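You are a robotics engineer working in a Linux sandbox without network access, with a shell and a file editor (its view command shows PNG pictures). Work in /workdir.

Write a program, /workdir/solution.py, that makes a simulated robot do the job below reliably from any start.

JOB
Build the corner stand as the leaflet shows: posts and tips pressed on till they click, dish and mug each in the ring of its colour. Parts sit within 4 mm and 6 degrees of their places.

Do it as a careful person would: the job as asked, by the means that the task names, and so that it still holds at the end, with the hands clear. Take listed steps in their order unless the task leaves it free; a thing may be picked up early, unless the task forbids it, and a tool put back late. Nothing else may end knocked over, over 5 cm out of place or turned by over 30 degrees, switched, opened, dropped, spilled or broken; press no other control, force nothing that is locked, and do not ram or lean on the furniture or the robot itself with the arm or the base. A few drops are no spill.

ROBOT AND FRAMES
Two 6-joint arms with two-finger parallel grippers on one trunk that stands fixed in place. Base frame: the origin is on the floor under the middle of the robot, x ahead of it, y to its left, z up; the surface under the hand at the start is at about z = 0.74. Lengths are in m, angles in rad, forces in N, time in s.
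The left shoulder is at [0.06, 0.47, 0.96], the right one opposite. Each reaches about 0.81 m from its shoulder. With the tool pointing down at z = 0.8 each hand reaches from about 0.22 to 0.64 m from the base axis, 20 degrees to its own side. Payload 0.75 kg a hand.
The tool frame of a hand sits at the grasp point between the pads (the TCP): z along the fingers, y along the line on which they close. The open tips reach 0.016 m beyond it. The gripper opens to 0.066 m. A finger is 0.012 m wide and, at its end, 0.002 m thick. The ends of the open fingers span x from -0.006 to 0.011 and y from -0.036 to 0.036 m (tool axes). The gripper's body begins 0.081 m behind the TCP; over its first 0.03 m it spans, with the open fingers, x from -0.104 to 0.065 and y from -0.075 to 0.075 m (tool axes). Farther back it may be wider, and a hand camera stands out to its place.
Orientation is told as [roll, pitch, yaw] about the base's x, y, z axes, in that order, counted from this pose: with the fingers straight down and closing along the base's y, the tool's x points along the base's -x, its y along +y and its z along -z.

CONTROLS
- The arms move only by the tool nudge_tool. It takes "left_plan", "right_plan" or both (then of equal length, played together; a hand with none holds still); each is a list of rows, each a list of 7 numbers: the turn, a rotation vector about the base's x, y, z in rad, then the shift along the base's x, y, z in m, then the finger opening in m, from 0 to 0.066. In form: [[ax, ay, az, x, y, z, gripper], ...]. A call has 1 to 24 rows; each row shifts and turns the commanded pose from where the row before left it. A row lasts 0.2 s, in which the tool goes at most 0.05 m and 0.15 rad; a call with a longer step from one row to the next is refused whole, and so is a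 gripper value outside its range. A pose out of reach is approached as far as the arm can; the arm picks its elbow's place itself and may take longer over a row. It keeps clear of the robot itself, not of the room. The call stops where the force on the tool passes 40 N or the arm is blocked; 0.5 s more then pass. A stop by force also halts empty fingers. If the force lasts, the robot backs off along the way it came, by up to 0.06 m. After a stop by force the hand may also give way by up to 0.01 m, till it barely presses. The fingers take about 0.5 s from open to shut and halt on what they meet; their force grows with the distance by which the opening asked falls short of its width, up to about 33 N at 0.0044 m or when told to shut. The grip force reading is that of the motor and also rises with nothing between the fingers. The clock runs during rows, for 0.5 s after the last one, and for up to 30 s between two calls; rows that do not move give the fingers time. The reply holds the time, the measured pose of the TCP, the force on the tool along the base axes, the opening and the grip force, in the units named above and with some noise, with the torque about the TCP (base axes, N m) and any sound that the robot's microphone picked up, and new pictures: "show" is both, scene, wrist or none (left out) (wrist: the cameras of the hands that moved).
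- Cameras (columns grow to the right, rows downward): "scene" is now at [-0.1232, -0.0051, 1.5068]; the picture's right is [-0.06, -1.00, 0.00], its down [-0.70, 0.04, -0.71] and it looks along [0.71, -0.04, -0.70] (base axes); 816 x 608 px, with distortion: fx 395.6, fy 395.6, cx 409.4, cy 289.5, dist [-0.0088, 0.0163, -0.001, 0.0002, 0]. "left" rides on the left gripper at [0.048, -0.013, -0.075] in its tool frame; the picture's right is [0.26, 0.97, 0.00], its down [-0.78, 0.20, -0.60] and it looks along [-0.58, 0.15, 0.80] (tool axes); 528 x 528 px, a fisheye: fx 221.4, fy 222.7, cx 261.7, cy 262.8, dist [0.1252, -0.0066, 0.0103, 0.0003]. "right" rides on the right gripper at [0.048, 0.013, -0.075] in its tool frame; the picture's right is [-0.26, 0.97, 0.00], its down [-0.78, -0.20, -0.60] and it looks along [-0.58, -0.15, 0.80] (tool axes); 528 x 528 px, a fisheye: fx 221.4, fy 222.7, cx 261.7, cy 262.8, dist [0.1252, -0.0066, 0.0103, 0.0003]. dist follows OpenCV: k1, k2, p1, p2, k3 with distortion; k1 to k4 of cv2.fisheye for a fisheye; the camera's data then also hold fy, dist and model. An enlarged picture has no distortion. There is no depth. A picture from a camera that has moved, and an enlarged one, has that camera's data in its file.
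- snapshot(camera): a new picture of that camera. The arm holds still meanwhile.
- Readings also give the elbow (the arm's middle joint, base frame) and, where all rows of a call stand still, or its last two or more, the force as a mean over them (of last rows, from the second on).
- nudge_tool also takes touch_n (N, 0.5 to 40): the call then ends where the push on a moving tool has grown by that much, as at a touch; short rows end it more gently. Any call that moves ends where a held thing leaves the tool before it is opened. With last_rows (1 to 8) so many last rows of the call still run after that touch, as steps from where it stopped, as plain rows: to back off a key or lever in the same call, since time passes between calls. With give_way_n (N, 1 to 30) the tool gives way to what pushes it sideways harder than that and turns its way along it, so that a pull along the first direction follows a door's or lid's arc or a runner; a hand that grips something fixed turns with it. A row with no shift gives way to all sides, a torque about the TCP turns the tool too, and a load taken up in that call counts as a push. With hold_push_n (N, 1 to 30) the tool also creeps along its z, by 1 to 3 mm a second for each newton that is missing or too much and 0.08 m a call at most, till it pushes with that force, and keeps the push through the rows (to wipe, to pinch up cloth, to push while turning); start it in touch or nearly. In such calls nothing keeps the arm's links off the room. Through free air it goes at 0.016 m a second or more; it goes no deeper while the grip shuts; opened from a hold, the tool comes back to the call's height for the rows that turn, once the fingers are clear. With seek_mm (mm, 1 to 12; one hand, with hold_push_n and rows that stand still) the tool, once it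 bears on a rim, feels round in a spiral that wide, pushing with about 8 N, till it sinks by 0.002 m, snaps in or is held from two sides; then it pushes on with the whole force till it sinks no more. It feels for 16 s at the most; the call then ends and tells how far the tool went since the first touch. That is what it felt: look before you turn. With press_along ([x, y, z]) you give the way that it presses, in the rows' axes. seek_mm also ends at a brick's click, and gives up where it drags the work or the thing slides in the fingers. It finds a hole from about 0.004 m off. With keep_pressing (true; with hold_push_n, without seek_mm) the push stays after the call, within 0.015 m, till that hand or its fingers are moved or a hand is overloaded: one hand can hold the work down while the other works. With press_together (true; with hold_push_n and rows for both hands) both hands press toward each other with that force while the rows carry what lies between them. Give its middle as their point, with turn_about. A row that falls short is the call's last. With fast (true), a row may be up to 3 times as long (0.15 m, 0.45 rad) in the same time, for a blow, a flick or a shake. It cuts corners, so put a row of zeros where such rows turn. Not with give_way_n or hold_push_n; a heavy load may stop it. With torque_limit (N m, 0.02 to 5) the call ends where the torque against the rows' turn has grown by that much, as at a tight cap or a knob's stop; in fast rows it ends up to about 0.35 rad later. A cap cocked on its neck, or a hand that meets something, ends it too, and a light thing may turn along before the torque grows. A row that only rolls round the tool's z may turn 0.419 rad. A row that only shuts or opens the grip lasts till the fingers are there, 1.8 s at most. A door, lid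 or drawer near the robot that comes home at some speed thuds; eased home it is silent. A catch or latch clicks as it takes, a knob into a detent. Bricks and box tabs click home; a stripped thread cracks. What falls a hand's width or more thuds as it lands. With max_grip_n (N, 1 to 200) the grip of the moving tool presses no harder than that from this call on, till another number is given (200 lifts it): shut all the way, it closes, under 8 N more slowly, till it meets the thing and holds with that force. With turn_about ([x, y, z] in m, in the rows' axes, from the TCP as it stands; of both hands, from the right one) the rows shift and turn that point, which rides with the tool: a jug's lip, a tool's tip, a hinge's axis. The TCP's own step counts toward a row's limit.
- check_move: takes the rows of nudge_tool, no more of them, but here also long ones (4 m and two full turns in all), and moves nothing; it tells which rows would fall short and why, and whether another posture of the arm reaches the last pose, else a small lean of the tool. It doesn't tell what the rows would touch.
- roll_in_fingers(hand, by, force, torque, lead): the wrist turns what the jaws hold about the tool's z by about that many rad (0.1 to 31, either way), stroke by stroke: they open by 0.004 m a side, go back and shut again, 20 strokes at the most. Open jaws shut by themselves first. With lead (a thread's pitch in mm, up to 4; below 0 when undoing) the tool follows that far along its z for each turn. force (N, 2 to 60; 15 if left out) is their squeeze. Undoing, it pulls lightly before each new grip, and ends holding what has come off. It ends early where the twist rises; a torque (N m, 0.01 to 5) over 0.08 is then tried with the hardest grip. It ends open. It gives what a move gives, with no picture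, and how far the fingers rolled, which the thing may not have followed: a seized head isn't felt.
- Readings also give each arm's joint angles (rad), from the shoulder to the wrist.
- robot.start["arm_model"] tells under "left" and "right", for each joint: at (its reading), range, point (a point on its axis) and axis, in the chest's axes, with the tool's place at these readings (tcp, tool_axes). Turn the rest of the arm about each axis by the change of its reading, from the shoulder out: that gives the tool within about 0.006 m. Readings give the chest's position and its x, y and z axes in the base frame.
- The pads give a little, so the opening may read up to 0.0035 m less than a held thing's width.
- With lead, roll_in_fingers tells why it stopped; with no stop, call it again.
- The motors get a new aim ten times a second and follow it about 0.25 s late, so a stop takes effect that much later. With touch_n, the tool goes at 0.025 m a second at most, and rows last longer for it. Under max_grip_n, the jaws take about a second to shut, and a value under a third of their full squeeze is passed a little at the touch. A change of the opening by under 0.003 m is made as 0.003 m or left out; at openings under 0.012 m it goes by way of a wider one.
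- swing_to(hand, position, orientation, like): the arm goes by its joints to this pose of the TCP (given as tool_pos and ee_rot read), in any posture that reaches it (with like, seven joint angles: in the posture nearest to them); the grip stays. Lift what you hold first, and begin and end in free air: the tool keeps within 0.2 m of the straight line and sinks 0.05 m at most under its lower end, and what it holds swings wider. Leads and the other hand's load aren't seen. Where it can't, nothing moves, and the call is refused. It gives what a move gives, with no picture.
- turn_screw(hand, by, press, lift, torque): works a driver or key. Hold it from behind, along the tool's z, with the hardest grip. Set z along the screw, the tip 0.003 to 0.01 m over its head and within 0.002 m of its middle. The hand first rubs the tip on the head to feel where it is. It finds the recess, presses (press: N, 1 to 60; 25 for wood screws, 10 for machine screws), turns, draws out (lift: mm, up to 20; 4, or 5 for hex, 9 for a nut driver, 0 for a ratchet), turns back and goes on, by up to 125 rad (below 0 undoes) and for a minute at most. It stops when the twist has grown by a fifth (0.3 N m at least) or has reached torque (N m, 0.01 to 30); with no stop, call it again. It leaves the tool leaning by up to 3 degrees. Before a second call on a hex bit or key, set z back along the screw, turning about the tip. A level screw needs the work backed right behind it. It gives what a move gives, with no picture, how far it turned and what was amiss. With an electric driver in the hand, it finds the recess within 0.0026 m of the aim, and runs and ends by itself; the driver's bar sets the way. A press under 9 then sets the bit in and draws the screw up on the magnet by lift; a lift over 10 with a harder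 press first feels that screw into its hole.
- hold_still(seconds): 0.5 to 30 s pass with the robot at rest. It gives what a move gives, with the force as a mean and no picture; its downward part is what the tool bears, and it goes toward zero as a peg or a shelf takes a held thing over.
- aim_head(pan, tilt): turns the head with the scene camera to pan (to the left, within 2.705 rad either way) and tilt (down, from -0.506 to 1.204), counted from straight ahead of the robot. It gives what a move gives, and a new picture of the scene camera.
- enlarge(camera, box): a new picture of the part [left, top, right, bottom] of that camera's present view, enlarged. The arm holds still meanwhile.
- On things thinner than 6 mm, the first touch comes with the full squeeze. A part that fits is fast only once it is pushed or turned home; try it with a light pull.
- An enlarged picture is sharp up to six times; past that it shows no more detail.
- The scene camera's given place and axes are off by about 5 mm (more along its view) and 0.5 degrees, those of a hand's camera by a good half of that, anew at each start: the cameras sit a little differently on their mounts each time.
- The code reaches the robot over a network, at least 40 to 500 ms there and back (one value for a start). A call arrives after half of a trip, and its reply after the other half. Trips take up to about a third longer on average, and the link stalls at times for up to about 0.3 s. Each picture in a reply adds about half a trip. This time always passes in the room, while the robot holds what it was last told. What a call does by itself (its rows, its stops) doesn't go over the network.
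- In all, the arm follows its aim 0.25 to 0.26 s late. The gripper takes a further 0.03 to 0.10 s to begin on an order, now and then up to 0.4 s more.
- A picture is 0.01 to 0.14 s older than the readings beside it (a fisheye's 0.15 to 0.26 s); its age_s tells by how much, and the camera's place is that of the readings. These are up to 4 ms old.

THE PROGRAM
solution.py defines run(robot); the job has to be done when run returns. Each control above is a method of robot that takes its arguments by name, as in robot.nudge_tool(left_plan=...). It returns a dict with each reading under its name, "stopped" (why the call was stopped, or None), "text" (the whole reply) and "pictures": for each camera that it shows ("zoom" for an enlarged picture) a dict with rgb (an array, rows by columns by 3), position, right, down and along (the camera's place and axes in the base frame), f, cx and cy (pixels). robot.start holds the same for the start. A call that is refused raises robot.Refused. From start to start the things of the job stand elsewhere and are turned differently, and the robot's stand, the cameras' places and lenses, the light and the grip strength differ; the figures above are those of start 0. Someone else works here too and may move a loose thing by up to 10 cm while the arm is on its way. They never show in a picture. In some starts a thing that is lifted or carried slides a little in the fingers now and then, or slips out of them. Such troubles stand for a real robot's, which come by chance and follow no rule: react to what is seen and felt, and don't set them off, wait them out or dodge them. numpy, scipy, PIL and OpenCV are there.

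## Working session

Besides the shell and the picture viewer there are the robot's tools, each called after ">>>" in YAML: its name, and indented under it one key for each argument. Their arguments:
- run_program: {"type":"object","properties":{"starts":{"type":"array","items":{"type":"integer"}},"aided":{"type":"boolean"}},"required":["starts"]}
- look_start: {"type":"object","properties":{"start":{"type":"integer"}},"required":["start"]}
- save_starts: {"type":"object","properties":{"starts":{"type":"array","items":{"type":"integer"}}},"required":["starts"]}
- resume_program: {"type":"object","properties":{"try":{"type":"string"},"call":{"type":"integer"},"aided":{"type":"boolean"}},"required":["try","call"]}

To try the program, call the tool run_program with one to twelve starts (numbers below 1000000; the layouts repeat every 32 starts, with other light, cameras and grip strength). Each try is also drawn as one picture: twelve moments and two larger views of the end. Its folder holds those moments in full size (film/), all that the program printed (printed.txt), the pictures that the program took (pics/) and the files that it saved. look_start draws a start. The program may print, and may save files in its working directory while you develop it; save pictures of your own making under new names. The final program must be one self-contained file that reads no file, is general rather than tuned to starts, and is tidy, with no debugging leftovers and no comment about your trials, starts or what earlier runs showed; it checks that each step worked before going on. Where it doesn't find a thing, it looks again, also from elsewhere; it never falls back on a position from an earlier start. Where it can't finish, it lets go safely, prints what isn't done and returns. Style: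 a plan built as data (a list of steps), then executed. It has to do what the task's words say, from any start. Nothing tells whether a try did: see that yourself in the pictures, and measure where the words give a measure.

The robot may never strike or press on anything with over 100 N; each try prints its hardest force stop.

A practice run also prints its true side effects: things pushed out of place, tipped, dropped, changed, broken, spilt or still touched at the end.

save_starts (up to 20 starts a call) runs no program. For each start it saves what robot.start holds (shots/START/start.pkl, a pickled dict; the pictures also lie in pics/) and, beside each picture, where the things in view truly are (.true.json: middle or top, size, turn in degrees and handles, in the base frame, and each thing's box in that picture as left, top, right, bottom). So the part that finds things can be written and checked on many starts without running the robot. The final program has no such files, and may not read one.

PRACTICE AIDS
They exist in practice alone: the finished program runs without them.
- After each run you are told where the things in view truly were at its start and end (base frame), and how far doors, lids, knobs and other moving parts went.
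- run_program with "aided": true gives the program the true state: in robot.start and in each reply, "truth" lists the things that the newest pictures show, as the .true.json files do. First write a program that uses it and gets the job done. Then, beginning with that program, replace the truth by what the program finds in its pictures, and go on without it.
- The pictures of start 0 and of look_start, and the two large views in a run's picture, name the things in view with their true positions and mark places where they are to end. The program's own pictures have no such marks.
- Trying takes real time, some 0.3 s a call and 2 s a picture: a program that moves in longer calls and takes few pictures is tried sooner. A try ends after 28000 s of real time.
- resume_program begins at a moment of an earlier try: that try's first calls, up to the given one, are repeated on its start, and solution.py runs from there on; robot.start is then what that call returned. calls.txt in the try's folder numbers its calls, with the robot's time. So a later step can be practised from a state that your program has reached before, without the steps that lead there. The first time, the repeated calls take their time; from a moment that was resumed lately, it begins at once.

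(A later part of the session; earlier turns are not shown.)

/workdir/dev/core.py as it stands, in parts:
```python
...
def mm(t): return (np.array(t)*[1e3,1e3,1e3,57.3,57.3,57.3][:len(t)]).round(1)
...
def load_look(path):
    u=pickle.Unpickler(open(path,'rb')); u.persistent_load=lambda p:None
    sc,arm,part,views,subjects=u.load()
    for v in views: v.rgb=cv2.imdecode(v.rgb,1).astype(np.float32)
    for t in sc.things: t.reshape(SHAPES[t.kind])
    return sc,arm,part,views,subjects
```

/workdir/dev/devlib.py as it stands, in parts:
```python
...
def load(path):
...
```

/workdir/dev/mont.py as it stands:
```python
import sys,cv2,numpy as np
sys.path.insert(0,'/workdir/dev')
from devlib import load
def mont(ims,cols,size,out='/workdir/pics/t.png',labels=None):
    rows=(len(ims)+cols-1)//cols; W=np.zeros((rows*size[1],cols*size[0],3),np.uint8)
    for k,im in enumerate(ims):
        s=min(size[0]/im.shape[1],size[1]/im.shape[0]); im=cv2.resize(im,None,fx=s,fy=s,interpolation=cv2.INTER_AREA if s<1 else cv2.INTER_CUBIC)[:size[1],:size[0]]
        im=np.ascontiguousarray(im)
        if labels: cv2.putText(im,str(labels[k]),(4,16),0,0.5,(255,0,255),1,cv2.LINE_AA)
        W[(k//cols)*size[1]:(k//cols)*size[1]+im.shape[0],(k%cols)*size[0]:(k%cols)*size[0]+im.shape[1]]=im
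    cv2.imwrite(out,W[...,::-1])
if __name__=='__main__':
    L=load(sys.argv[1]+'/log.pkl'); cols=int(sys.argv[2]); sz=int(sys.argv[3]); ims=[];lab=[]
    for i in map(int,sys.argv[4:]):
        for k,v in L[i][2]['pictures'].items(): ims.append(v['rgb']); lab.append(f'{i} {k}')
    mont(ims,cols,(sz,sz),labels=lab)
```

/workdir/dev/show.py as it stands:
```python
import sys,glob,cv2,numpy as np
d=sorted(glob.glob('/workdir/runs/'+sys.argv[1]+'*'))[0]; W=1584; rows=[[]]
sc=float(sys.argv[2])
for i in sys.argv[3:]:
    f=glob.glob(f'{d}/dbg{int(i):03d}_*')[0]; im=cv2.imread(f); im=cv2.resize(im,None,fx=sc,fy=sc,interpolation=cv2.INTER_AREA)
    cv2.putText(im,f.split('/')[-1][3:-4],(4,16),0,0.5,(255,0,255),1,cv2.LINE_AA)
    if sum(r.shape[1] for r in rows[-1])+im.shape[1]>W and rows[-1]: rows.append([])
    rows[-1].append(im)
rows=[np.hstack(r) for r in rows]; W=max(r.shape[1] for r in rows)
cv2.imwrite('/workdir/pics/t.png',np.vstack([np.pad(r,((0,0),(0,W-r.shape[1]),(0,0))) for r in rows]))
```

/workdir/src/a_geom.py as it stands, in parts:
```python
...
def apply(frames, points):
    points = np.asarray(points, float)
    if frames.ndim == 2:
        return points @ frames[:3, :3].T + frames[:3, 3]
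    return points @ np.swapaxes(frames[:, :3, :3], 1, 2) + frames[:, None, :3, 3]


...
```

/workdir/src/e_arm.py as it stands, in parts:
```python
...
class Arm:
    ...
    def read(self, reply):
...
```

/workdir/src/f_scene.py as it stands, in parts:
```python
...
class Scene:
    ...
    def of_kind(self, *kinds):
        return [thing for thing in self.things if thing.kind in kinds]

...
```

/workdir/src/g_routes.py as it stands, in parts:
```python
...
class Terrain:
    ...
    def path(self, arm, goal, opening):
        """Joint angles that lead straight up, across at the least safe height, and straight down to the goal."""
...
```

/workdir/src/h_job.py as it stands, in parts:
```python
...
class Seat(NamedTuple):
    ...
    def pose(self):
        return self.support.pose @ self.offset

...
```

```bash
cd /workdir && dev/brief.sh 024_start4 | cut -c1-400; ls runs/024_start4 | head -5
```

```text
== /workdir/runs/024_start4
30 t142 #4 tip(aside) l c5.4 l0.30 | stop  minq 0.74/0.81 n4
58 t200 #8 post l c0.8 l0.40 | seat | d(1.2,1.9) | snap@15.5  minq 0.72/0.63 n6
97 t270 #14 post l c0.2 l0.30 | seat | d(0.4,2.8) | d(0.2,1.6) | snap@0  minq 0.66/0.62 n7
143 t349 #21 post l c1.7 l0.70 | seat | d(0.3,2.) | snap@15.5  minq 0.55/0.52 n6
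183 t417 #27 soap shelf l c0.2 l0.00 | seat | d(2.5,18.6) | d(4.8,15.5) | d(4.3,14.3) | d(3.2,14.) | d(7.1,17.) | **281 #45 PRINT Trouble: the soap shelf does not go down onto its seat  minq 0.61/0.80 n18
seat | d(0.8,1.3) | d(1.0,2.)  minq 0.71/0.88 n5
317 t685 #50 dish l c2.4 l0.65 | seat | d(1.2,1.1) | d(1.9,0.8)  minq 0.83/0.61 n7
358 t761 #57 post l c0.3 l0.50 | seat | d(0.4,0.9) | snap@10.5  minq 0.73/0.57 n6
393 t839 #63 post l c1.1 l0.70 | seat | d(1.3,-0.) | snap@8.0  minq 0.71/0.63 n6
430 t918 #69 post l c2.6 l0.80 | seat | d(0.9,0.8) | snap@10.5  minq 0.73/0.65 n6
468 t1008 #75 mug shelf l c0.2 l0.20 | seat | d(0.4,-0.7) | d(1.5,-1.3)  minq 0.76/0.83 n7
504 t1089 #82 tip l c0.4 lnan | seat | d(0.1,5.3) | snap@15.5  minq 0.86/0.46 n6
545 t1193 #88 tip l c1.2 l0.40 | seat | d(3.8,2.4) | d(4.5,0.5) | **590 #96 PRINT Trouble: the left camera does not show the mug shelf where expected  minq 0.57/0.28 n8
seat | **603 #97 PRINT Trouble: the left camera does not show the things near it where expected  minq 0.21/0.78 n1
seat | **615 #98 PRINT Trouble: the left camera does not show the things near it where expected  minq 0.19/0.75 n1
stop  minq 0.84/0.83 n2
636 t1433 #100 tip l c1.4 l0.50 | seat | **653 #103 PRINT Trouble: the left camera does not show the things near it where expected  minq 0.23/0.69 n3
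seat | **665 #104 PRINT Trouble: the left camera does not show the mug shelf where expected  minq 0.58/0.35 n1
seat | **678 #105 PRINT Trouble: the left camera does not show the things near it where expected  minq 0.20/0.29 n1
stop  minq 0.56/0.75 n2
700 t1581 #107 tip l c1.3 l0.50 | seat | **719 #110 PRINT Trouble: the left camera does not show the things near it where expected  minq 0.21/0.33 n3
seat | **730 #111 PRINT Trouble: the left camera does not show the things near it where expected  minq 0.20/0.80 n1
stop | **759 #113 PRINT Not done: tip on the mug shelf, tip on the mug shelf, mug on the mug shelf  minq 0.43/0.75 n2
**759 #113 end
calls.txt
dbg001_x.jpg
dbg002_x.jpg
dbg003_x.jpg
dbg004_x.jpg
```

View /workdir/pics/t.png

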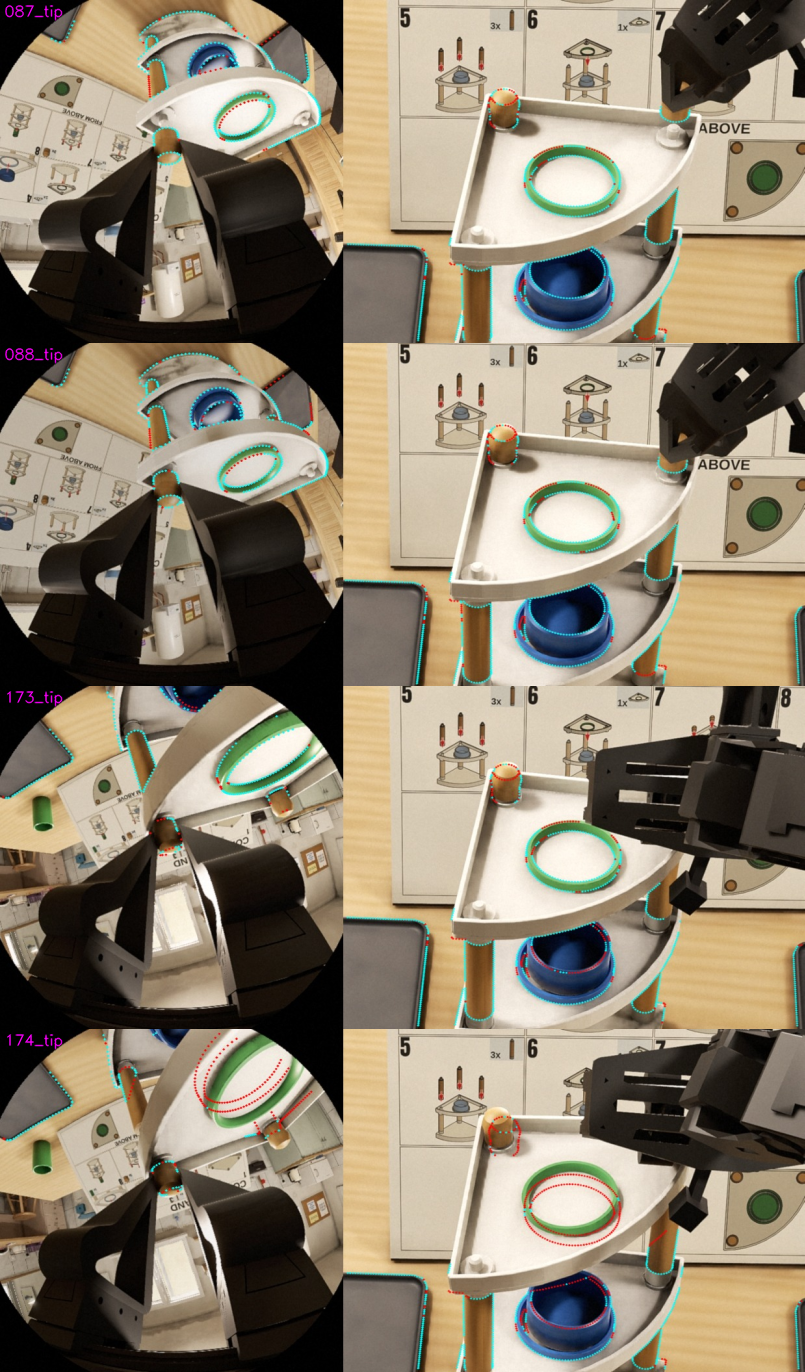

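```bash
cd /workdir && awk '$1>=500 && $1<=604' runs/024_start4/dev.log | cut -c1-230 && python3 dev/show.py 024_start4 0.62 85 86 91 92 93 94 95 96
```

```text
504 1088   look#82 q [0.9  0.89] hand [ 0.1 -0.7 -0.8 -0.1 -0.2  0.1]  part [ 0.5  0.2 -1.3] err [ 2.6  0.2 -1.8] tilt 0
504 1088   down [ 1.3  0.7 -1.3  0.2 -0.2 -0.2]
504 1089 ROUTE tip on the x left cost 0.4 lean nan w20 [ 0.318 -0.001  0.745] [-1.05 -0.48  0.93 -0.02  1.16 -0.04]
507 1097   look#83 q [0.87 0.65] hand [-0.4 -1.6 -1.8  0.3  0.2  0.3]  part [ 1.4  1.7 -0. ] err [ 2.9 -2.3 -0. ] tilt 0
510 1101   look#84 q [0.87 0.75] hand [-0.1  0.1 -0.3  0.1 -0.   0.1]  part [-0.1 -0.4 -0. ] err [ 2.6 -3.3 -0. ] tilt 0
515 1107   grasp miss [-0.3  0.9 -0.8  0.4  0.2  0.2]
517 1110  deliver seat [0.5   0.248 0.964] gap 17.8 [-0.45 -0.86  0.86 -0.02  1.59 -0.18]
522 1124   look#85 q [0.86 0.74] hand [-1.1  0.6  0.3 -0.6 -0.4 -0.6]  inhand [-1.   0.1 -0.9 -0.7 -0.3  0.2] err [-0.2  0.9  0.1] tilt 1
526 1132   look#86 q [0.87 0.67] hand [-0.1 -0.2  0.1 -0.1 -0.   0.1]  inhand [-0.   0.   0.2 -0.   0.1  0. ] err [ 0.9  0.4 -0.2] tilt 1
530 1142   look#87 q [0.87 0.64] hand [-0.1 -0.1  0.   0.1 -0.1 -0. ]  inhand [-0.1  0.1  0.3  0.   0.1  0. ] err [-0.   0.6  0.3] tilt 1
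531 1148   hover [-0.5  0.2 14.1  0.1  0.1  0. ]
533 1155   press 1.5 [-0.5  0.1 -0.1 -0.1 -0.  -0.1] F [ 2.8 -1.2 10.1]
536 1162   look#88 q [0.87 0.46] hand [-0.  -0.  -0.   0.1 -0.2 -0. ]  inhand [-0.8  0.   0.2 -0.1 -2.5  0. ] err [-0.1  0.5  0.2] tilt 5
536 1162   down [-0.   0.1  5.3 -0.6 -3.2 -0. ]
537 1168   press 3.0 [-0.6  0.   0.1  0.  -0.3 -0.1] F [-1.9  1.2  5. ]
538 1171   press 5.5 [-0.6  0.1 -0.   0.1 -0.2 -0.2] F [-0.9  0.2  7.4]
539 1174   press 8.0 [-0.3  0.1 -0.1 -0.   0.  -0.1] F [ 1.4  0.1 13.5]
540 1177   press 10.5 [-0.2  0.1 -0.5  0.1  0.1 -0.1] F [-2.9  1.7 12.4]
541 1181   press 13.0 [-0.   0.1 -0.8  0.1  0.1 -0.1] F [ 0.8  0.5 16.5]
542 1184    heard snap
542 1184   press 15.5 [-0.   0.  -4.5  0.1  0.1 -0.1] F [ 0.6 -0.3 14.4]
543 1187   press 0 [ 0.4 -0.3 -0.2 -0.1 -0.1 -0.1] F [ 4.7 -1.5  5.6]
545 1193 ROUTE tip on the x left cost 1.2 lean 0.40 w20 [ 0.318 -0.05   0.745] [-1.14 -0.57  1.16  0.21  0.65 -0.47]
549 1199   look#89 q [0.78 0.7 ] hand [-0.1 -0.5 -3.   0.6 -0.   0.2]  part [0.2 0.7 0. ] err [ 2. -1.  0.] tilt 0
552 1203   look#90 q [0.72 0.78] hand [ 0.5  0.1 -0.1  0.  -0.1  0.1]  part [-0.1 -0.4 -0. ] err [ 1.3 -1.8  0. ] tilt 0
556 1208   grasp miss [-0.2 -0.1 -0.5 -0.3 -0.2  0. ]
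558 1211  deliver seat [0.506 0.138 0.964] gap 17.8 [-0.72 -0.86  0.92  0.27  1.25 -0.78]
562 1221   look#91 q [0.73 0.65] hand [ 0.1 -0.6  0.2 -0.1  0.2 -0. ]  inhand [-0.5 -0.1  0.4 -0.2 -0.4  0.1] err [ 1.6  0.3 -0.2] tilt 0
566 1232   look#92 q [0.75 0.61] hand [-0.1 -0.2  0.   0.   0.2 -0. ]  inhand [-0.1  0.   0.3 -0.  -0.2  0. ] err [ 1.4 -0.4 -0.7] tilt 0
570 1246   look#93 q [0.74 0.46] hand [ 0.1 -0.1 -0.1  0.1  0.   0. ]  inhand [-0.1 -0.1  0.2  0.2 -0.  -0.1] err [ 2.  -0.3 -1.1] tilt 0
571 1252   hover [-0.2  0.4 13.6 -0.3 -0.2 -0.1]
573 1259   press 1.5 [-0.4  0.  -0.   0.1  0.1  0. ] F [-0.3 -0.7  7.1]
576 1266   look#94 q [0.73 0.56] hand [-0.2 -0.  -0.3 -0.  -0.   0.1]  inhand [-2.4  0.3  4.8  0.4 -2.7 -2. ] err [ 4.3  0.6 -3.7] tilt 6
576 1267   down [ 3.7  0.9  2.4 -1.3 -3.9  1. ]
577 1274   press 3.0 [-2.   0.6  0.2  0.1  0.   0.1] F [-2.6  2.5  2. ]
578 1277   press 5.5 [-1.7  0.5  0.   0.2  0.3 -0. ] F [-3.8  3.   5.9]
579 1280   press 8.0 [-1.   0.4 -0.1  0.1  0.3 -0. ] F [-1.8  0.8  9.1]
580 1283   press 10.5 [ 0.1  0.2 -0.6  0.2  0.4 -0.1] F [-3.6  1.9 11.8]
581 1286   press 13.0 [ 0.3  0.3 -1.9 -0.   0.  -0.3] F [ 0.3 -0.5 15.4]
582 1288   press 15.5 [-0.   0.3 -2.3 -0.   0.   0.1] F [-0.3 -0.3 17.9]
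583 1291   press 18.0 [ 0.2  0.2 -2.6 -0.  -0.   0.3] F [ 0.2 -1.2 19. ]
586 1299   look#95 q [0.72 0.5 ] hand [ 0.1 -0.2  0.2 -0.   0.2  0.2]  inhand [-0.1  0.1 -0.8 -0.2  0.5  0.1] err [ 4.6  1.7 -3.5] tilt 2
586 1299   down [4.4 1.1 0.5 0.  0.6 0.2]
590 1314   look#96 q [0.57 0.28] hand [ 0.5 -0.1 -2.9 -0.1 -0.3  0.1]  inhand [ 0.7 -0.2 -0.3  0.2  0.8 -0. ] err [ 5.3  1.1 -6.5] tilt 2
590 1314 PRINT Trouble: the left camera does not show the mug shelf where expected
598 1337  deliver seat [0.507 0.135 0.964] gap 17.8 [-0.61 -0.91  0.97 -0.07  1.18  0.21]
603 1351   look#97 q [0.21 0.78] hand [-0.2  0.1  0.4 -0.4 -0.1 -0. ]  inhand [ 1.8 -0.2 -2.1 -0.9  3.2 -0.8] err [ 2.1  1.3 -2.1] tilt 3
603 1351 PRINT Trouble: the left camera does not show the things near it where expected
```

View /workdir/pics/t.png

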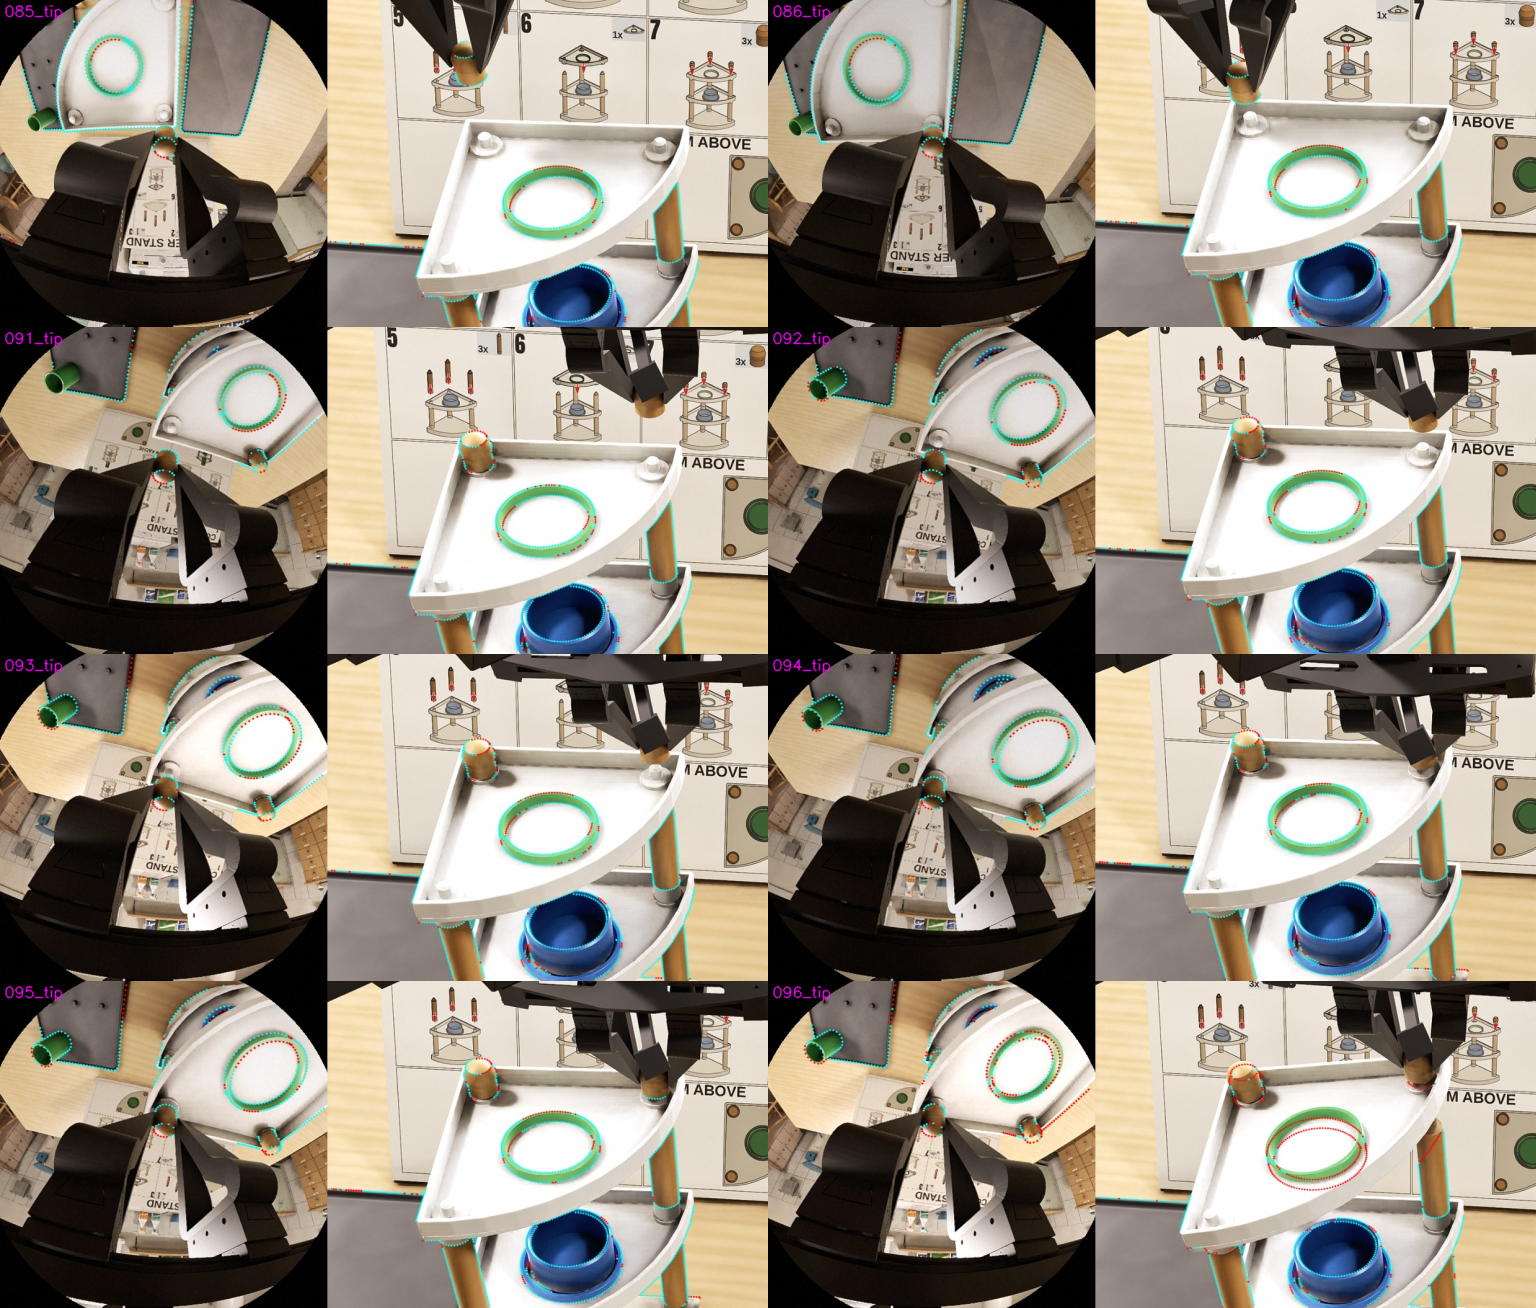

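```bash
cd /workdir && cat dev/core.py | head -60; cat dev/devlib.py | sed -n 1,200p | grep -n "class Rec" -A32; ls runs
```

```text
import glob,pickle,json,os,sys
sys.path.insert(0,'/workdir/dev')
for _f in sorted('src/'+f for f in os.listdir('/workdir/src') if f.endswith('.py')):
    exec(compile(open('/workdir/'+_f).read(),_f,'exec'))
from devlib import load, Rec
def LOG(*a): pass
def support(e,tol=1.5): return int((e.found&(abs(e.errors())<tol)).sum())
Edges.support=support
from mont import mont
np.set_printoptions(precision=4, suppress=True, linewidth=170)
def flat_pose(x,y,z,yaw=0.): return pose((x,y,z))@about(Z,yaw)
def mm(t): return (np.array(t)*[1e3,1e3,1e3,57.3,57.3,57.3][:len(t)]).round(1)
def truth_things(ts):
    out=[Thing('table',flat_pose(0,0,0.74))]
    for t in ts:
        n=t['name']; c=np.array(t['centre']); z=c[2]-t['size'][2]/2; yaw=np.radians(t['yaw']-90)
        k={'marble stand base':'base','bamboo post':'post','post tip':'tip','round soap dish':'dish','tooth mug':'mug','black shelf tray':'tray','black post tray':'tray'}.get(n,n)
        if 'leaflet' in n: out.append(Thing('leaflet',flat_pose(c[0],c[1],0.74,np.radians(t['yaw']+90))@pose((-0.0965,0,0)))); continue
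        if k not in SHAPES: continue
        if t['tilt']==0: z=t['foot_top_z'][0]
        P=flat_pose(c[0],c[1],z,yaw)
        if k in('base','soap shelf','mug shelf'): P=P@pose((-0.07,-0.07,0))
        if t['tilt']>80 and k=='tip': P=flat_pose(c[0],c[1],0.74,np.pi/2)@lying('tip',1)[0]
        out.append(Thing(k,P))
    return out
def draw(view,edges,scale=1):
    im=view.rgb.astype(np.uint8); im=cv2.resize(im,None,fx=scale,fy=scale,interpolation=cv2.INTER_CUBIC) if scale!=1 else im
    for e in edges:
        if e.view is not view or not len(e.local): continue
        px=view.project(apply(e.thing.pose,e.local)); ok=e.found&(abs(e.errors())<1.5)
        for p,o in zip(px,ok):
            q=((p+0.5)*scale-0.5)*16
            cv2.circle(im,(int(q[0]),int(q[1])),18,(0,255,255) if o else (255,0,0),-1,cv2.LINE_AA,4)
    return im
def shapes_for(g):
    keep=dict(G); G.update(g); S=make_shapes(); G.update(keep); return S
def calibrate(groups, keys, rounds=6, G=None):
    """groups: list of (views, things, subjects, priors)"""
    from scipy.spatial import cKDTree
    G=dict(G or globals()['G'])
    def setshapes(G):
        S=shapes_for(G)
        for _,things,_,_ in groups:
            for t in things:
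                if t.kind in S: t.reshape(S[t.kind])
        return S
    for rd in range(rounds):
        setshapes(G); reach=[8,6,4,3,3,3,3,3,3,3][rd]
        H=np.eye(len(keys))/0.003**2; g=np.zeros(len(keys)); tot=[0,0,0]
        SS=[shapes_for({**G,k:G[k]+2e-5}) for k in keys]
        for views,things,subjects,priors in groups:
            fit(views,things,subjects,priors,(reach,reach)); free=list(priors); E=all_edges(views,things,subjects)
            for e in E: e.search(reach)
            Js=[];Jg=[];w=[];er=[]
            for e in E:
                eye=apply(inv(e.thing.pose),e.view.eye); sp=max(5/e.view.scale_at(e.thing.centre),0.0006)
                base=e.view.project(apply(e.thing.pose,e.local)); cols=[]
                for S in SS:
                    P=np.vstack([p for s in S[e.thing.kind] for p,_ in s.edges(eye,sp)])
                    d,i=cKDTree(P).query(e.local); c=((e.view.project(apply(e.thing.pose,P[i]))-base)*e.normals).sum(1)/2e-5
77:class Rec:
78-    """wraps the robot and logs calls + replies (pictures as png bytes)"""
79-    def __init__(s, robot, name='log.pkl'):
80-        s._r=robot; s.start=robot.start; s.Refused=robot.Refused; s._f=open(name,'wb'); s.n=0
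81-        s._put('start',{},robot.start)
82-    def _put(s,name,kw,r):
83-        import cv2
84-        r=dict(r); r['pictures']={k:{**v,'rgb':cv2.imencode('.jpg',v['rgb'],[1,97])[1]} for k,v in r.get('pictures',{}).items()}
85-        pickle.dump((name,kw,r),s._f); s._f.flush()
86-    def __getattr__(s,name):
87-        def call(**kw):
88-            r=getattr(s._r,name)(**kw); s.n+=1; s._put(name,kw,r); return r
89-        return call
90-def load(path):
91-    import cv2
92-    out=[]
93-    with open(path,'rb') as f:
94-        while True:
95-            try: n,kw,r=pickle.load(f)
96-            except EOFError: break
97-            for v in r['pictures'].values(): v['rgb']=cv2.imdecode(v['rgb'],1)
98-            out.append((n,kw,r))
99-    return out
100-def corners(t):
101-    c=np.array(t['centre']); s=np.array(t['size'])/2
102-    g=np.array([[a,b,d] for a in(-1,1) for b in(-1,1) for d in(-1,1)])*s
103-    return c+g@rz(np.radians(t['yaw'])).T
104-def box_pnp(cam, things, shape):
105-    from scipy.optimize import least_squares
106-    ts=[t for t in things if 'box' in t and t['tilt']==0 and 'tray' not in t['name'] and min(t['box'][:2])>0 and t['box'][2]<shape[1]-1 and t['box'][3]<shape[0]-1]
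107-    if len(ts)<3: return None
108-    C=np.array([corners(t) for t in ts]); B=np.array([t['box'] for t in ts],float)
109-    def res(x):
002_start1
004_start0
005_start0
006_start0
006_start4
006_start9
007_start0
008_start0
009_start1
009_start27
009_start7
010_start0
011_start0
012_start0
013_start0
014_start10
014_start13
014_start15
014_start18
014_start2
014_start21
014_start25
014_start3
014_start30
014_start31
014_start4
014_start7
015_start0
016_start0
017_start0
018_start0
019_start0
020_start0
021_start0
022_start0
023_start1
023_start5
024_start2
024_start30
024_start31
024_start4
```

```bash
cd /workdir && cat > dev/t15.py <<'E'
import sys,pickle,re,numpy as np
def replies(run):
    with open(f'/workdir/runs/{run}/log.pkl','rb') as f:
        while True:
            try: n,kw,r=pickle.load(f)
            except EOFError: return
            r.pop('pictures',None); yield n,kw,r
for run in sys.argv[1:]:
    R=list(replies(run)); L=open(f'/workdir/runs/{run}/dev.log').read().split('\n'); kind=None; print('==',run); cnt=0
    for i,l in enumerate(L):
        w=l.split()
        if len(w)>3 and w[2]=='ROUTE': kind=w[3]
        if len(w)>3 and w[2]=='down' and kind.startswith('tip'):
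            n=int(w[0]); T=R[n][2].get('truth') or []
            sh=[t for t in T if t['name']=='mug shelf']; 
            if not sh: continue
            sh=sh[0]; c=np.array(sh['centre']); a=np.radians(sh['yaw']-90); Rz=np.array([[np.cos(a),-np.sin(a)],[np.sin(a),np.cos(a)]])
            studs=c[:2]+(np.array([(0.014,0.014),(0.014,0.1235),(0.1235,0.014)])-0.07)@Rz.T
            tips=[t for t in T if t['name']=='post tip' and t['centre'][2]>0.9]
            t=max(tips,key=lambda t:t['centre'][2]+1e-5*t['tilt']); p=np.array(t['centre']); k=np.argmin(np.linalg.norm(studs-p[:2],axis=1))
            print(n,' '.join(w[3:]),'| true',((p[:2]-studs[k])*1e3).round(1),'z %.1f'%((p[2]-c[2]-0.0153)*1e3),'tilt',t['tilt'],'shelf',c,sh['tilt'])
            cnt+=1
            if cnt>14: break
print(t)
E
python3 dev/t15.py 023_start5 024_start30 024_start4 024_start2
```

```text
== 023_start5
544 [0.6 0.4 3.6 0.5 0.3 0.1] F [-0.3 -0.1 6.4] | true [0.1 0.3] z 5.7 tilt 1 shelf [0.426 0.14  0.96 ] 0
558 [-0.1 0.3 0.7 0.5 0.8 2.2] F [-0.8 0.6 0.1] | true [0.1 0.3] z 2.7 tilt 1 shelf [0.426 0.14  0.96 ] 0
605 [ 1.6 -0.1 4.6 -0.6 -0.7 0.4] F [ 0.9 -0.7 3.5] | true [-0.4  0.4] z 7.7 tilt 4 shelf [0.426 0.141 0.96 ] 0
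619 [ 1.3 0.3 2. -3.5 -4. -0.7] F [-0.3 0.3 2.2] | true [-1.4  1.4] z 4.7 tilt 5 shelf [0.428 0.14  0.96 ] 0
670 [ 0.8 0.2 2.7 0.2 -0.8 -0.4] F [0.3 1.2 5.6] | true [ 0.2 -0.1] z 4.7 tilt 3 shelf [0.427 0.139 0.96 ] 0
== 024_start30
637 [ 0.4 0.5 6.1 4. 2.5 -0.6] | true [ 1.5 -0.8] z 5.7 tilt 4 shelf [0.484 0.147 0.961] 0
652 [ 0.4 0.3 6.4 3.6 3.4 -0.2] | true [ 1.5 -0.8] z 5.7 tilt 5 shelf [0.485 0.146 0.961] 0
668 [ 0.9 0.2 6. 5.4 6.9 -0.8] | true [ 1.6 -0.8] z 4.7 tilt 11 shelf [0.485 0.146 0.961] 1
678 [ 0.6 0.3 4.6 1. 0.6 -0.4] | true [ 0.5 -0.8] z 3.7 tilt 6 shelf [0.484 0.146 0.96 ] 0
685 [0.2 0.2 4.3 3.4 4.2 0.3] | true [0.6 0.2] z 3.7 tilt 6 shelf [0.483 0.146 0.96 ] 0
733 [0.8 0.1 5.2 0.5 0.4 0.1] | true [-0.1  0.1] z 5.7 tilt 1 shelf [0.484 0.145 0.96 ] 0
829 [-0.2 -0. 4.6 0.5 -0.9 0.2] | true [0.4 0.7] z 4.7 tilt 3 shelf [0.484 0.146 0.96 ] 0
== 024_start4
536 [-0. 0.1 5.3 -0.6 -3.2 -0. ] | true [-1.   0.1] z 4.7 tilt 5 shelf [0.447 0.19  0.96 ] 0
576 [ 3.7 0.9 2.4 -1.3 -3.9 1. ] | true [-1.7  0.5] z 4.7 tilt 6 shelf [0.449 0.19  0.961] 0
586 [4.4 1.1 0.5 0. 0.6 0.2] | true [0.3 0.5] z 3.7 tilt 2 shelf [0.448 0.189 0.96 ] 0
== 024_start2
534 [ 2.2 1.6 5.1 4.8 -6.2 -2. ] | true [-2.5 -0.8] z 5.7 tilt 12 shelf [ 0.449 -0.008  0.96 ] 0
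544 [-1.1 -0. 3.4 1.9 -3.3 2.1] | true [-0.7 -0.9] z 1.7 tilt 2 shelf [ 0.449 -0.008  0.96 ] 0
551 [ 1.5 1. 0.5 -0.4 -0.7 3.4] | true [0.2 0. ] z 1.7 tilt 3 shelf [ 0.45  -0.009  0.96 ] 0
590 [ 0.8 0.4 6.7 0.5 -0.8 -0.6] | true [0.9 0.3] z 6.7 tilt 0 shelf [ 0.45  -0.008  0.96 ] 0
606 [ 0.6 0.4 6.2 -7.1 2.7 -0.2] | true [-0.1  2.3] z 5.7 tilt 9 shelf [ 0.45  -0.009  0.96 ] 0
624 [ 0.5 0.3 6.4 -2.6 2.4 -0.1] | true [-0.1  1.3] z 5.7 tilt 6 shelf [ 0.451 -0.009  0.96 ] 0
640 [ 0.5 0.7 7.2 -0.6 -1.6 0.1] | true [0.9 2.2] z 6.7 tilt 6 shelf [ 0.449 -0.008  0.96 ] 0
658 [ 0.4 -0.1 7.1 -0.5 -1.4 -0.9] | true [-0.1  1.2] z 6.7 tilt 2 shelf [ 0.449 -0.008  0.96 ] 0
689 [ 0.2 0.2 7.3 0.5 -0.1 0.2] | true [-0.1  1.2] z 6.7 tilt 1 shelf [ 0.449 -0.008  0.96 ] 0
704 [ 0.2 0.3 6.6 -0.2 -0.5 -0.4] | true [-0.1  1.2] z 5.7 tilt 2 shelf [ 0.449 -0.008  0.96 ] 0
720 [0.4 0.3 6.9 0.3 3.5 1.1] | true [0.9 1.2] z 6.7 tilt 6 shelf [ 0.45  -0.008  0.96 ] 0
736 [ 0.3 -0.1 7. -8. 0.5 0.7] | true [-0.1  2.3] z 6.7 tilt 8 shelf [ 0.449 -0.008  0.96 ] 0
750 [-0. -0.4 6.6 1.3 -1. 0. ] | true [-0.1 -0.7] z 6.7 tilt 3 shelf [ 0.448 -0.008  0.96 ] 0
779 [ 0.1 0.4 7. 0.8 -0.6 -0.7] | true [-0.1  1.3] z 5.7 tilt 1 shelf [ 0.449 -0.009  0.961] 0
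796 [ 0.3 -0.1 8. 2.3 1. 0.6] | true [ 0.9 -0.7] z 6.7 tilt 3 shelf [ 0.449 -0.008  0.961] 0
{'name': 'post tip', 'centre': [0.502, -0.066, 0.983], 'size': [0.02, 0.02, 0.022], 'yaw': -1.0, 'tilt': 3, 'foot_top_z': [0.971, 0.995]}
```

```bash
cd /workdir && awk '$1>=183 && $1<=317' runs/024_start4/dev.log | cut -c1-200 | head -48; python3 dev/show.py 024_start4 0.62 31 32 33 36 47 49
```

```text
183  417 ROUTE soap shelf on the x left cost 0.2 lean 0.00 w3 [0.443 0.473 0.745] [-0.34 -1.    1.93 -0.02  0.69  0.21]
187  425   look#28 q [0.87 0.88] hand [-0.   1.4 -0.5 -0.2  0.   0.2]  part [-8.7 -3.5 -0. ] err [-7.   6.   0.5] tilt 0
190  429   look#29 q [0.86 0.85] hand [ 0.3  0.8  0.7 -0.2 -0.3 -0.1]  part [ 0.7 -0.3 -0. ] err [-5.9  4.9  0.5] tilt 0
194  433   grasp miss [-0.1  0.2 -0.9 -0.2 -0.2 -0.2]
196  437  deliver seat [0.518 0.26  0.845] gap 2.2 [-0.68 -0.66  0.89 -0.02  1.38 -0.24]
200  447   look#30 q [0.66 0.88] hand [ 0.2 -1.4  2.3  0.   0.6 -0.6]  inhand [-0.6  0.4  0.4  0.1 -0.6  0.2] err [-3.2  1.5  1.1] tilt 0
204  454   look#31 q [0.66 0.85] hand [ 0.2  0.   0.7  0.1 -0.   0. ]  inhand [ 0.1  0.1  0.1 -0.  -0.2 -0.1] err [-3.1  1.8  1.5] tilt 0
208  463   look#32 q [0.61 0.84] hand [-0.1  0.1  0.6  0.  -0.  -0. ]  inhand [-0.1  0.  -0.2 -0.1 -0.2  0. ] err [-2.6  2.6  2.4] tilt 0
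213  473   hover [ 0.1  0.6 12.2  0.3  0.   0. ]
215  477   press 1.5 [ 0.1  0.  -0.1 -0.  -0.1  0.2] F [-0.3 -0.1 10.3]
218  482   look#33 q [0.67 0.86] hand [ 0.1  0.   0.8 -0.   0.   0. ]  inhand [ 0.2  1.1 -9.1 -3.7 -0.9 -0.1] err [-2.4  2.3  2.4] tilt 3
218  482   down [ 1.7 -1.8 18.6  2.6 -2.9  0.3]
222  491   look#34 q [0.71 0.81] hand [ 0.2  0.4  0.7 -0.1  0.1 -0.2]  inhand [-0.3 -0.8  7.3  3.   0.4  0.1] err [-2.6  2.2  2.1] tilt 4
226  498   look#35 q [0.66 0.81] hand [-0.   0.2 -0.1  0.1 -0.   0.1]  inhand [-0.1  0.   0.8  0.2 -0.1  0. ] err [-2.2  2.   2.4] tilt 1
227  501   hover [-0.1 -0.3 13.3 -0.1 -0.  -0.1]
229  505   press 1.5 [-0.4  0.  -0.1  0.   0.   0.4] F [-2.2  1.8  6.6]
232  510   look#36 q [0.67 0.83] hand [-0.3 -0.2  0.9  0.1 -0.1  0. ]  inhand [ 1.3  0.6 -6.2 -2.3 -0.  -0.5] err [-3.3  2.1  3.1] tilt 1
232  510   down [-4.6 -1.2 15.5  1.9 -1.3  1.2]
236  519   look#37 q [0.72 0.8 ] hand [ 0.1  0.2  0.2 -0.2  0.1 -0.1]  inhand [-1.1 -0.5  5.4  2.1  0.1  0.4] err [-2.4  1.9  2.6] tilt 4
240  527   look#38 q [0.71 0.8 ] hand [-0.1  0.2 -0.3 -0.  -0.  -0. ]  inhand [ 0.   0.1  0.8  0.1 -0.   0. ] err [-2.4  2.6  2.2] tilt 2
245  536   hover [ 0.8 -0.6 11.9 -0.1 -0.6  0. ]
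247  541   press 1.5 [-0.1  0.1  0.4  0.1  0.   0.2] F [-3.1  4.8  1.8]
250  546   look#39 q [0.69 0.81] hand [ 0.1 -0.1 -0.   0.1  0.   0. ]  inhand [-0.3 -0.  -3.7 -1.1  0.4  0.3] err [-3.2  2.1  2.4] tilt 0
250  546   down [ 3.2 -2.8 14.3  0.7 -1.3 -0.1]
254  554   look#40 q [0.69 0.81] hand [-0.1  0.2  0.6  0.  -0.  -0. ]  inhand [ 0.2 -0.2  3.3  1.2 -0.1 -0.2] err [-2.3  2.1  2.5] tilt 2
258  563   look#41 q [0.66 0.81] hand [-0.1 -0.2 -0.2  0.  -0.1 -0. ]  inhand [ 0.2  0.1  0.6  0.1  0.1 -0.1] err [-3.   1.7  3.2] tilt 2
259  566   hover [-0.9  1.6 13.8  0.4  0.4 -0.1]
261  570   press 1.5 [-1.  -0.2 -0.   0.2  0.1  0.2] F [-4.6  4.2  4.3]
264  575   look#42 q [0.67 0.83] hand [-0.6 -0.1  0.6  0.3 -0.1  0.1]  inhand [ 0.5  0.4 -4.9 -1.6 -0.3 -0.3] err [-4.2  2.5  3.5] tilt 2
264  575   down [-3.1 -0.8 14.   2.2 -0.9 -0.7]
268  583   look#43 q [0.68 0.81] hand [ 0.2  0.2 -0.1 -0.3  0.1 -0.1]  inhand [-0.6 -0.4  4.1  1.5  0.1  0.2] err [-2.6  2.6  2.4] tilt 3
272  591   look#44 q [0.69 0.81] hand [-0.   0.   0.   0.1 -0.   0.1]  inhand [ 0.1  0.1  0.7  0.1  0.1 -0.1] err [-2.6  2.5  2. ] tilt 2
276  599   hover [-0.7 -1.5 12.   0.2 -0.1 -0.2]
278  603   press 1.5 [-0.3 -0.2 -0.3  0.  -0.   0.7] F [-2.1  2.2  7. ]
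281  608   look#45 q [0.66 0.84] hand [-0.5 -0.1  0.7  0.2 -0.2 -0. ]  inhand [ 1.9  0.8 -7.4 -2.9 -0.5 -0.9] err [-3.2  2.   3.3] tilt 2
281  608   down [-6.8 -2.1 17.   2.3 -2.   2.2]
281  608 PRINT Trouble: the soap shelf does not go down onto its seat
289  627  deliver seat [0.509 0.259 0.845] gap 2.2 [-0.67 -0.68  0.94 -0.09  1.36 -0.19]
294  642   look#46 q [0.74 0.88] hand [-5.8 -3.9  1.  -0.3  0.3  0.2]  inhand [-2.5 -1.2  8.5  3.4  0.4  1.3] err [ 1.1 -0.1 -0.2] tilt 4
298  650   look#47 q [0.71 0.89] hand [-0.1 -0.1  0.4  0.  -0.1  0. ]  inhand [ 0.2 -0.1 -0.  -0.   0.3 -0.2] err [0.5 0.4 0.7] tilt 1
302  658   look#48 q [0.73 0.89] hand [-0.1 -0.1  0.2  0.1 -0.  -0. ]  inhand [ 0.1  0.   0.1  0.   0.  -0.1] err [ 0.1 -0.   0.8] tilt 1
306  665   hover [ 0.  -0.  11.2 -0.1 -0.4 -0.1]
308  669   press 1.5 [-0.3 -0.2 -0.3 -0.1  0.   0. ] F [ 0.2 -0.5 -1.1]
311  674   look#49 q [0.76 0.9 ] hand [-0.1 -0.  -0.4 -0.1 -0.   0.1]  inhand [ 0.1  0.1 -0.1 -0.1  0.3 -0.1] err [ 0.3 -0.2 -0.1] tilt 1
311  674   down [-0.7 -0.3  1.3 -0.3 -0.2  0. ]
312  678   press 0 [ 0.2  0.2 -0.4 -0.1  0.   0.1] F [ 1.9 -2.5 -0.7]
317  684   look#50 q [0.79 0.92] hand [-0.5 -0.7  0.3  0.  -0.1  0. ]  part [ 0.2 -0.2  2. ] err [ 0.1 -0.6  0.6] tilt 0
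317  684   down [-0.7 -0.7  2.   0.5 -0.3 -0.2]
```

View /workdir/pics/t.png

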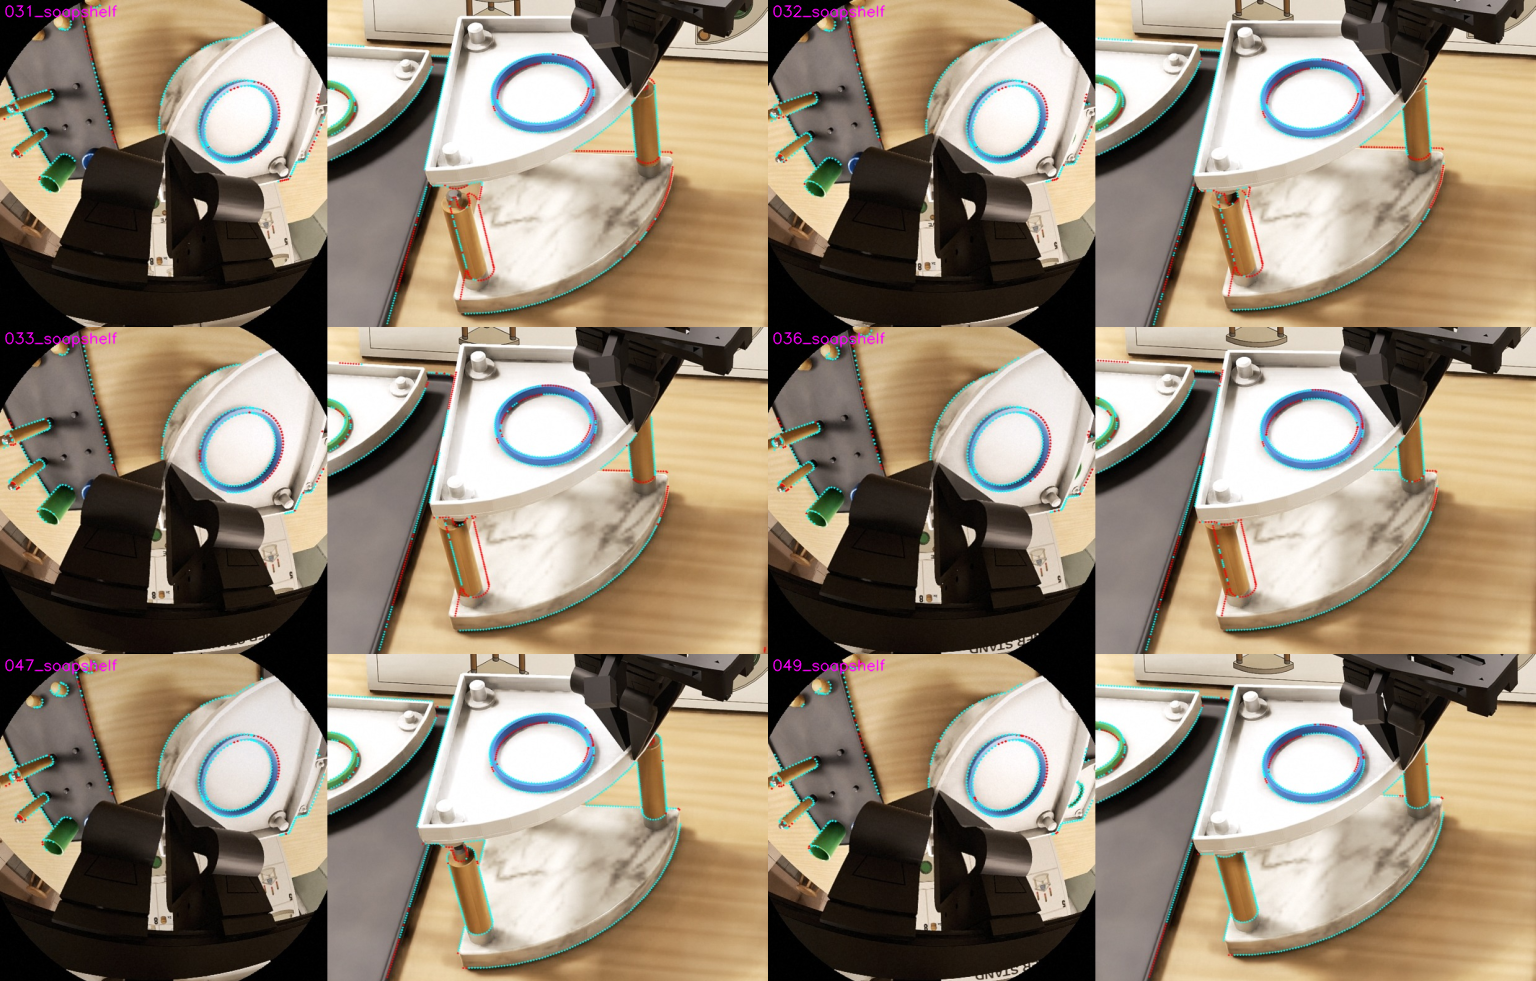

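```bash
cd /workdir && cat > dev/t16.py <<'E'
import sys; sys.path.insert(0,'/workdir/dev')
from core import *
run=sys.argv[1]
for i in map(int,sys.argv[2:]):
    sc,arm,part,views,subjects=load_look('/workdir/runs/%s/look%03d.pk'%(run,i))
    s=''
    for t in sc.of_kind('base','soap shelf','mug shelf','tray'):
        s+=' %s %s %.1f |'%(t.kind[:4],(apply(t.pose,(.07,.07,0) if t.kind!='tray' else (0,0,0))[:2]*1e3).round(1),np.degrees(np.arctan2(t.pose[1,0],t.pose[0,0]))+90)
    print(i,s,'head',mm(np.r_[sc.head.pose[:3,3]]))
E
python3 dev/t16.py 024_start4 1 4 8 14 20 22 24 25 26 27 28 29 30 31 46 47; python3 - <<'E'
import sys; sys.path.insert(0,'/workdir/dev')
import pickle
last={}
with open('/workdir/runs/024_start4/log.pkl','rb') as f:
    for i in range(300):
        n,kw,r=pickle.load(f)
        if r.get('pictures'):
          for t in r.get('truth') or []:
            if t['name'] in('marble stand base','soap shelf') and i<200:
                v=(t['centre'],t['yaw'])
                if last.get(t['name'])!=v: print(i,t['name'],v); last[t['name']]=v
E
python3 dev/show.py 024_start4 0.75 27 28 29 30
```

```text
1  tray [446.  -60.8] -89.6 | tray [450.6 399.5] 90.5 | soap [364.3 399.4] -89.3 | base [450.  190.4] -87.8 | mug  [533.4 400.6] -89.8 | head [-117.2   12.1 1519.5]
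4  tray [447.7 -60.1] -89.7 | tray [451.2 397.7] 90.3 | soap [364.3 399.4] -89.3 | base [449.3 189.8] -88.0 | mug  [533.9 400.7] -89.7 | head [-117.2   12.1 1519.5]
8  tray [448.7 -60.1] -89.7 | tray [451.2 397.7] 90.3 | soap [364.3 399.4] -89.3 | base [450.6 190.1] -87.8 | mug  [533.9 400.7] -89.7 | head [-110.1    9.4 1501.9]
14  tray [446.1 -59.5] -89.1 | tray [452.  397.4] 89.8 | soap [364.8 397.6] 269.8 | base [447.3 189.3] -88.2 | mug  [535.9 399.6] -89.7 | head [-103.3   14.1 1496. ]
20  tray [447.3 -61.6] -88.1 | tray [450.  397.1] 90.4 | soap [373.5 404.3] -89.5 | base [448.2 189. ] -87.8 | mug  [545.2 407.8] 268.9 | head [-122.6    0.1 1509.1]
22  tray [447.  -61.4] -88.8 | tray [450.7 397.1] 90.4 | soap [373.6 404.3] -89.6 | base [448.1 189. ] -87.7 | mug  [545.7 407.8] 268.9 | head [-125.5   -0.8 1506. ]
24  tray [447.8 -62.8] -88.9 | tray [451.7 396.7] 90.7 | soap [368.8 405.9] 269.3 | base [450.  188.3] -87.7 | mug  [545.3 408.3] 268.6 | head [-123.1   -0.2 1504.3]
25  tray [447.8 -62.8] -88.9 | tray [450.8 396.2] 90.7 | soap [367.9 407.1] 267.8 | base [449.3 188.1] -87.6 | mug  [544.3 408.1] 268.5 | head [-123.    -0.4 1503.1]
26  tray [447.8 -62.8] -88.9 | tray [450.  395.9] 90.8 | soap [368.1 407.3] 267.0 | base [449.1 188. ] -87.5 | mug  [543.3 408.1] 268.3 | head [-122.8   -0.1 1502. ]
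27  tray [447.8 -62.4] -89.0 | tray [449.3 394.8] 90.6 | soap [368.4 407.1] 266.5 | base [449.  187.5] -87.5 | mug  [542.9 407.3] 268.1 | head [-123.4    0.1 1501.8]
28  tray [447.8 -62.4] -89.0 | tray [449.6 400.7] 90.4 | soap [364.3 398.7] -89.6 | base [453.3 184.7] -86.1 | mug  [542.8 399.7] 269.6 | head [-123.4    0.1 1501.8]
29  tray [447.8 -61.7] -89.0 | tray [449.5 398.4] 90.7 | soap [364.9 398.6] -89.7 | base [452.8 185.7] -86.1 | mug  [542.7 399.4] 269.6 | head [-123.4    0.1 1501.8]
30  tray [447.9 -63.2] -89.7 | tray [452.9 399.4] 91.8 | soap [451.9 182.3] -86.0 | base [454.1 186.7] -85.0 | mug  [538.4 398.8] -89.5 | head [-126.4    1.  1503.8]
31  tray [447.9 -63.4] -89.8 | tray [453.7 399.6] 92.1 | soap [457.  187.5] -84.8 | base [454.  186.7] -85.2 | mug  [538.5 399.2] -89.3 | head [-128.     1.1 1505.4]
46  tray [442.4 -67.2] -89.2 | tray [445.6 397.3] 91.1 | soap [432.8 179. ] -87.5 | base [443.3 185.7] -86.9 | mug  [528.9 396.8] -88.8 | head [-131.7   -7.3 1500.2]
47  tray [442.4 -67. ] -89.4 | tray [446.  397.4] 91.3 | soap [444.2 188.1] -86.6 | base [443.8 185.6] -86.9 | mug  [529.4 396.9] -88.9 | head [-130.6   -7.8 1500.6]
0 marble stand base ([0.448, 0.189, 0.756], -88.0)
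0 soap shelf ([0.366, 0.397, 0.759], -90.0)
199 soap shelf ([0.449, 0.183, 0.897], -86.0)
```

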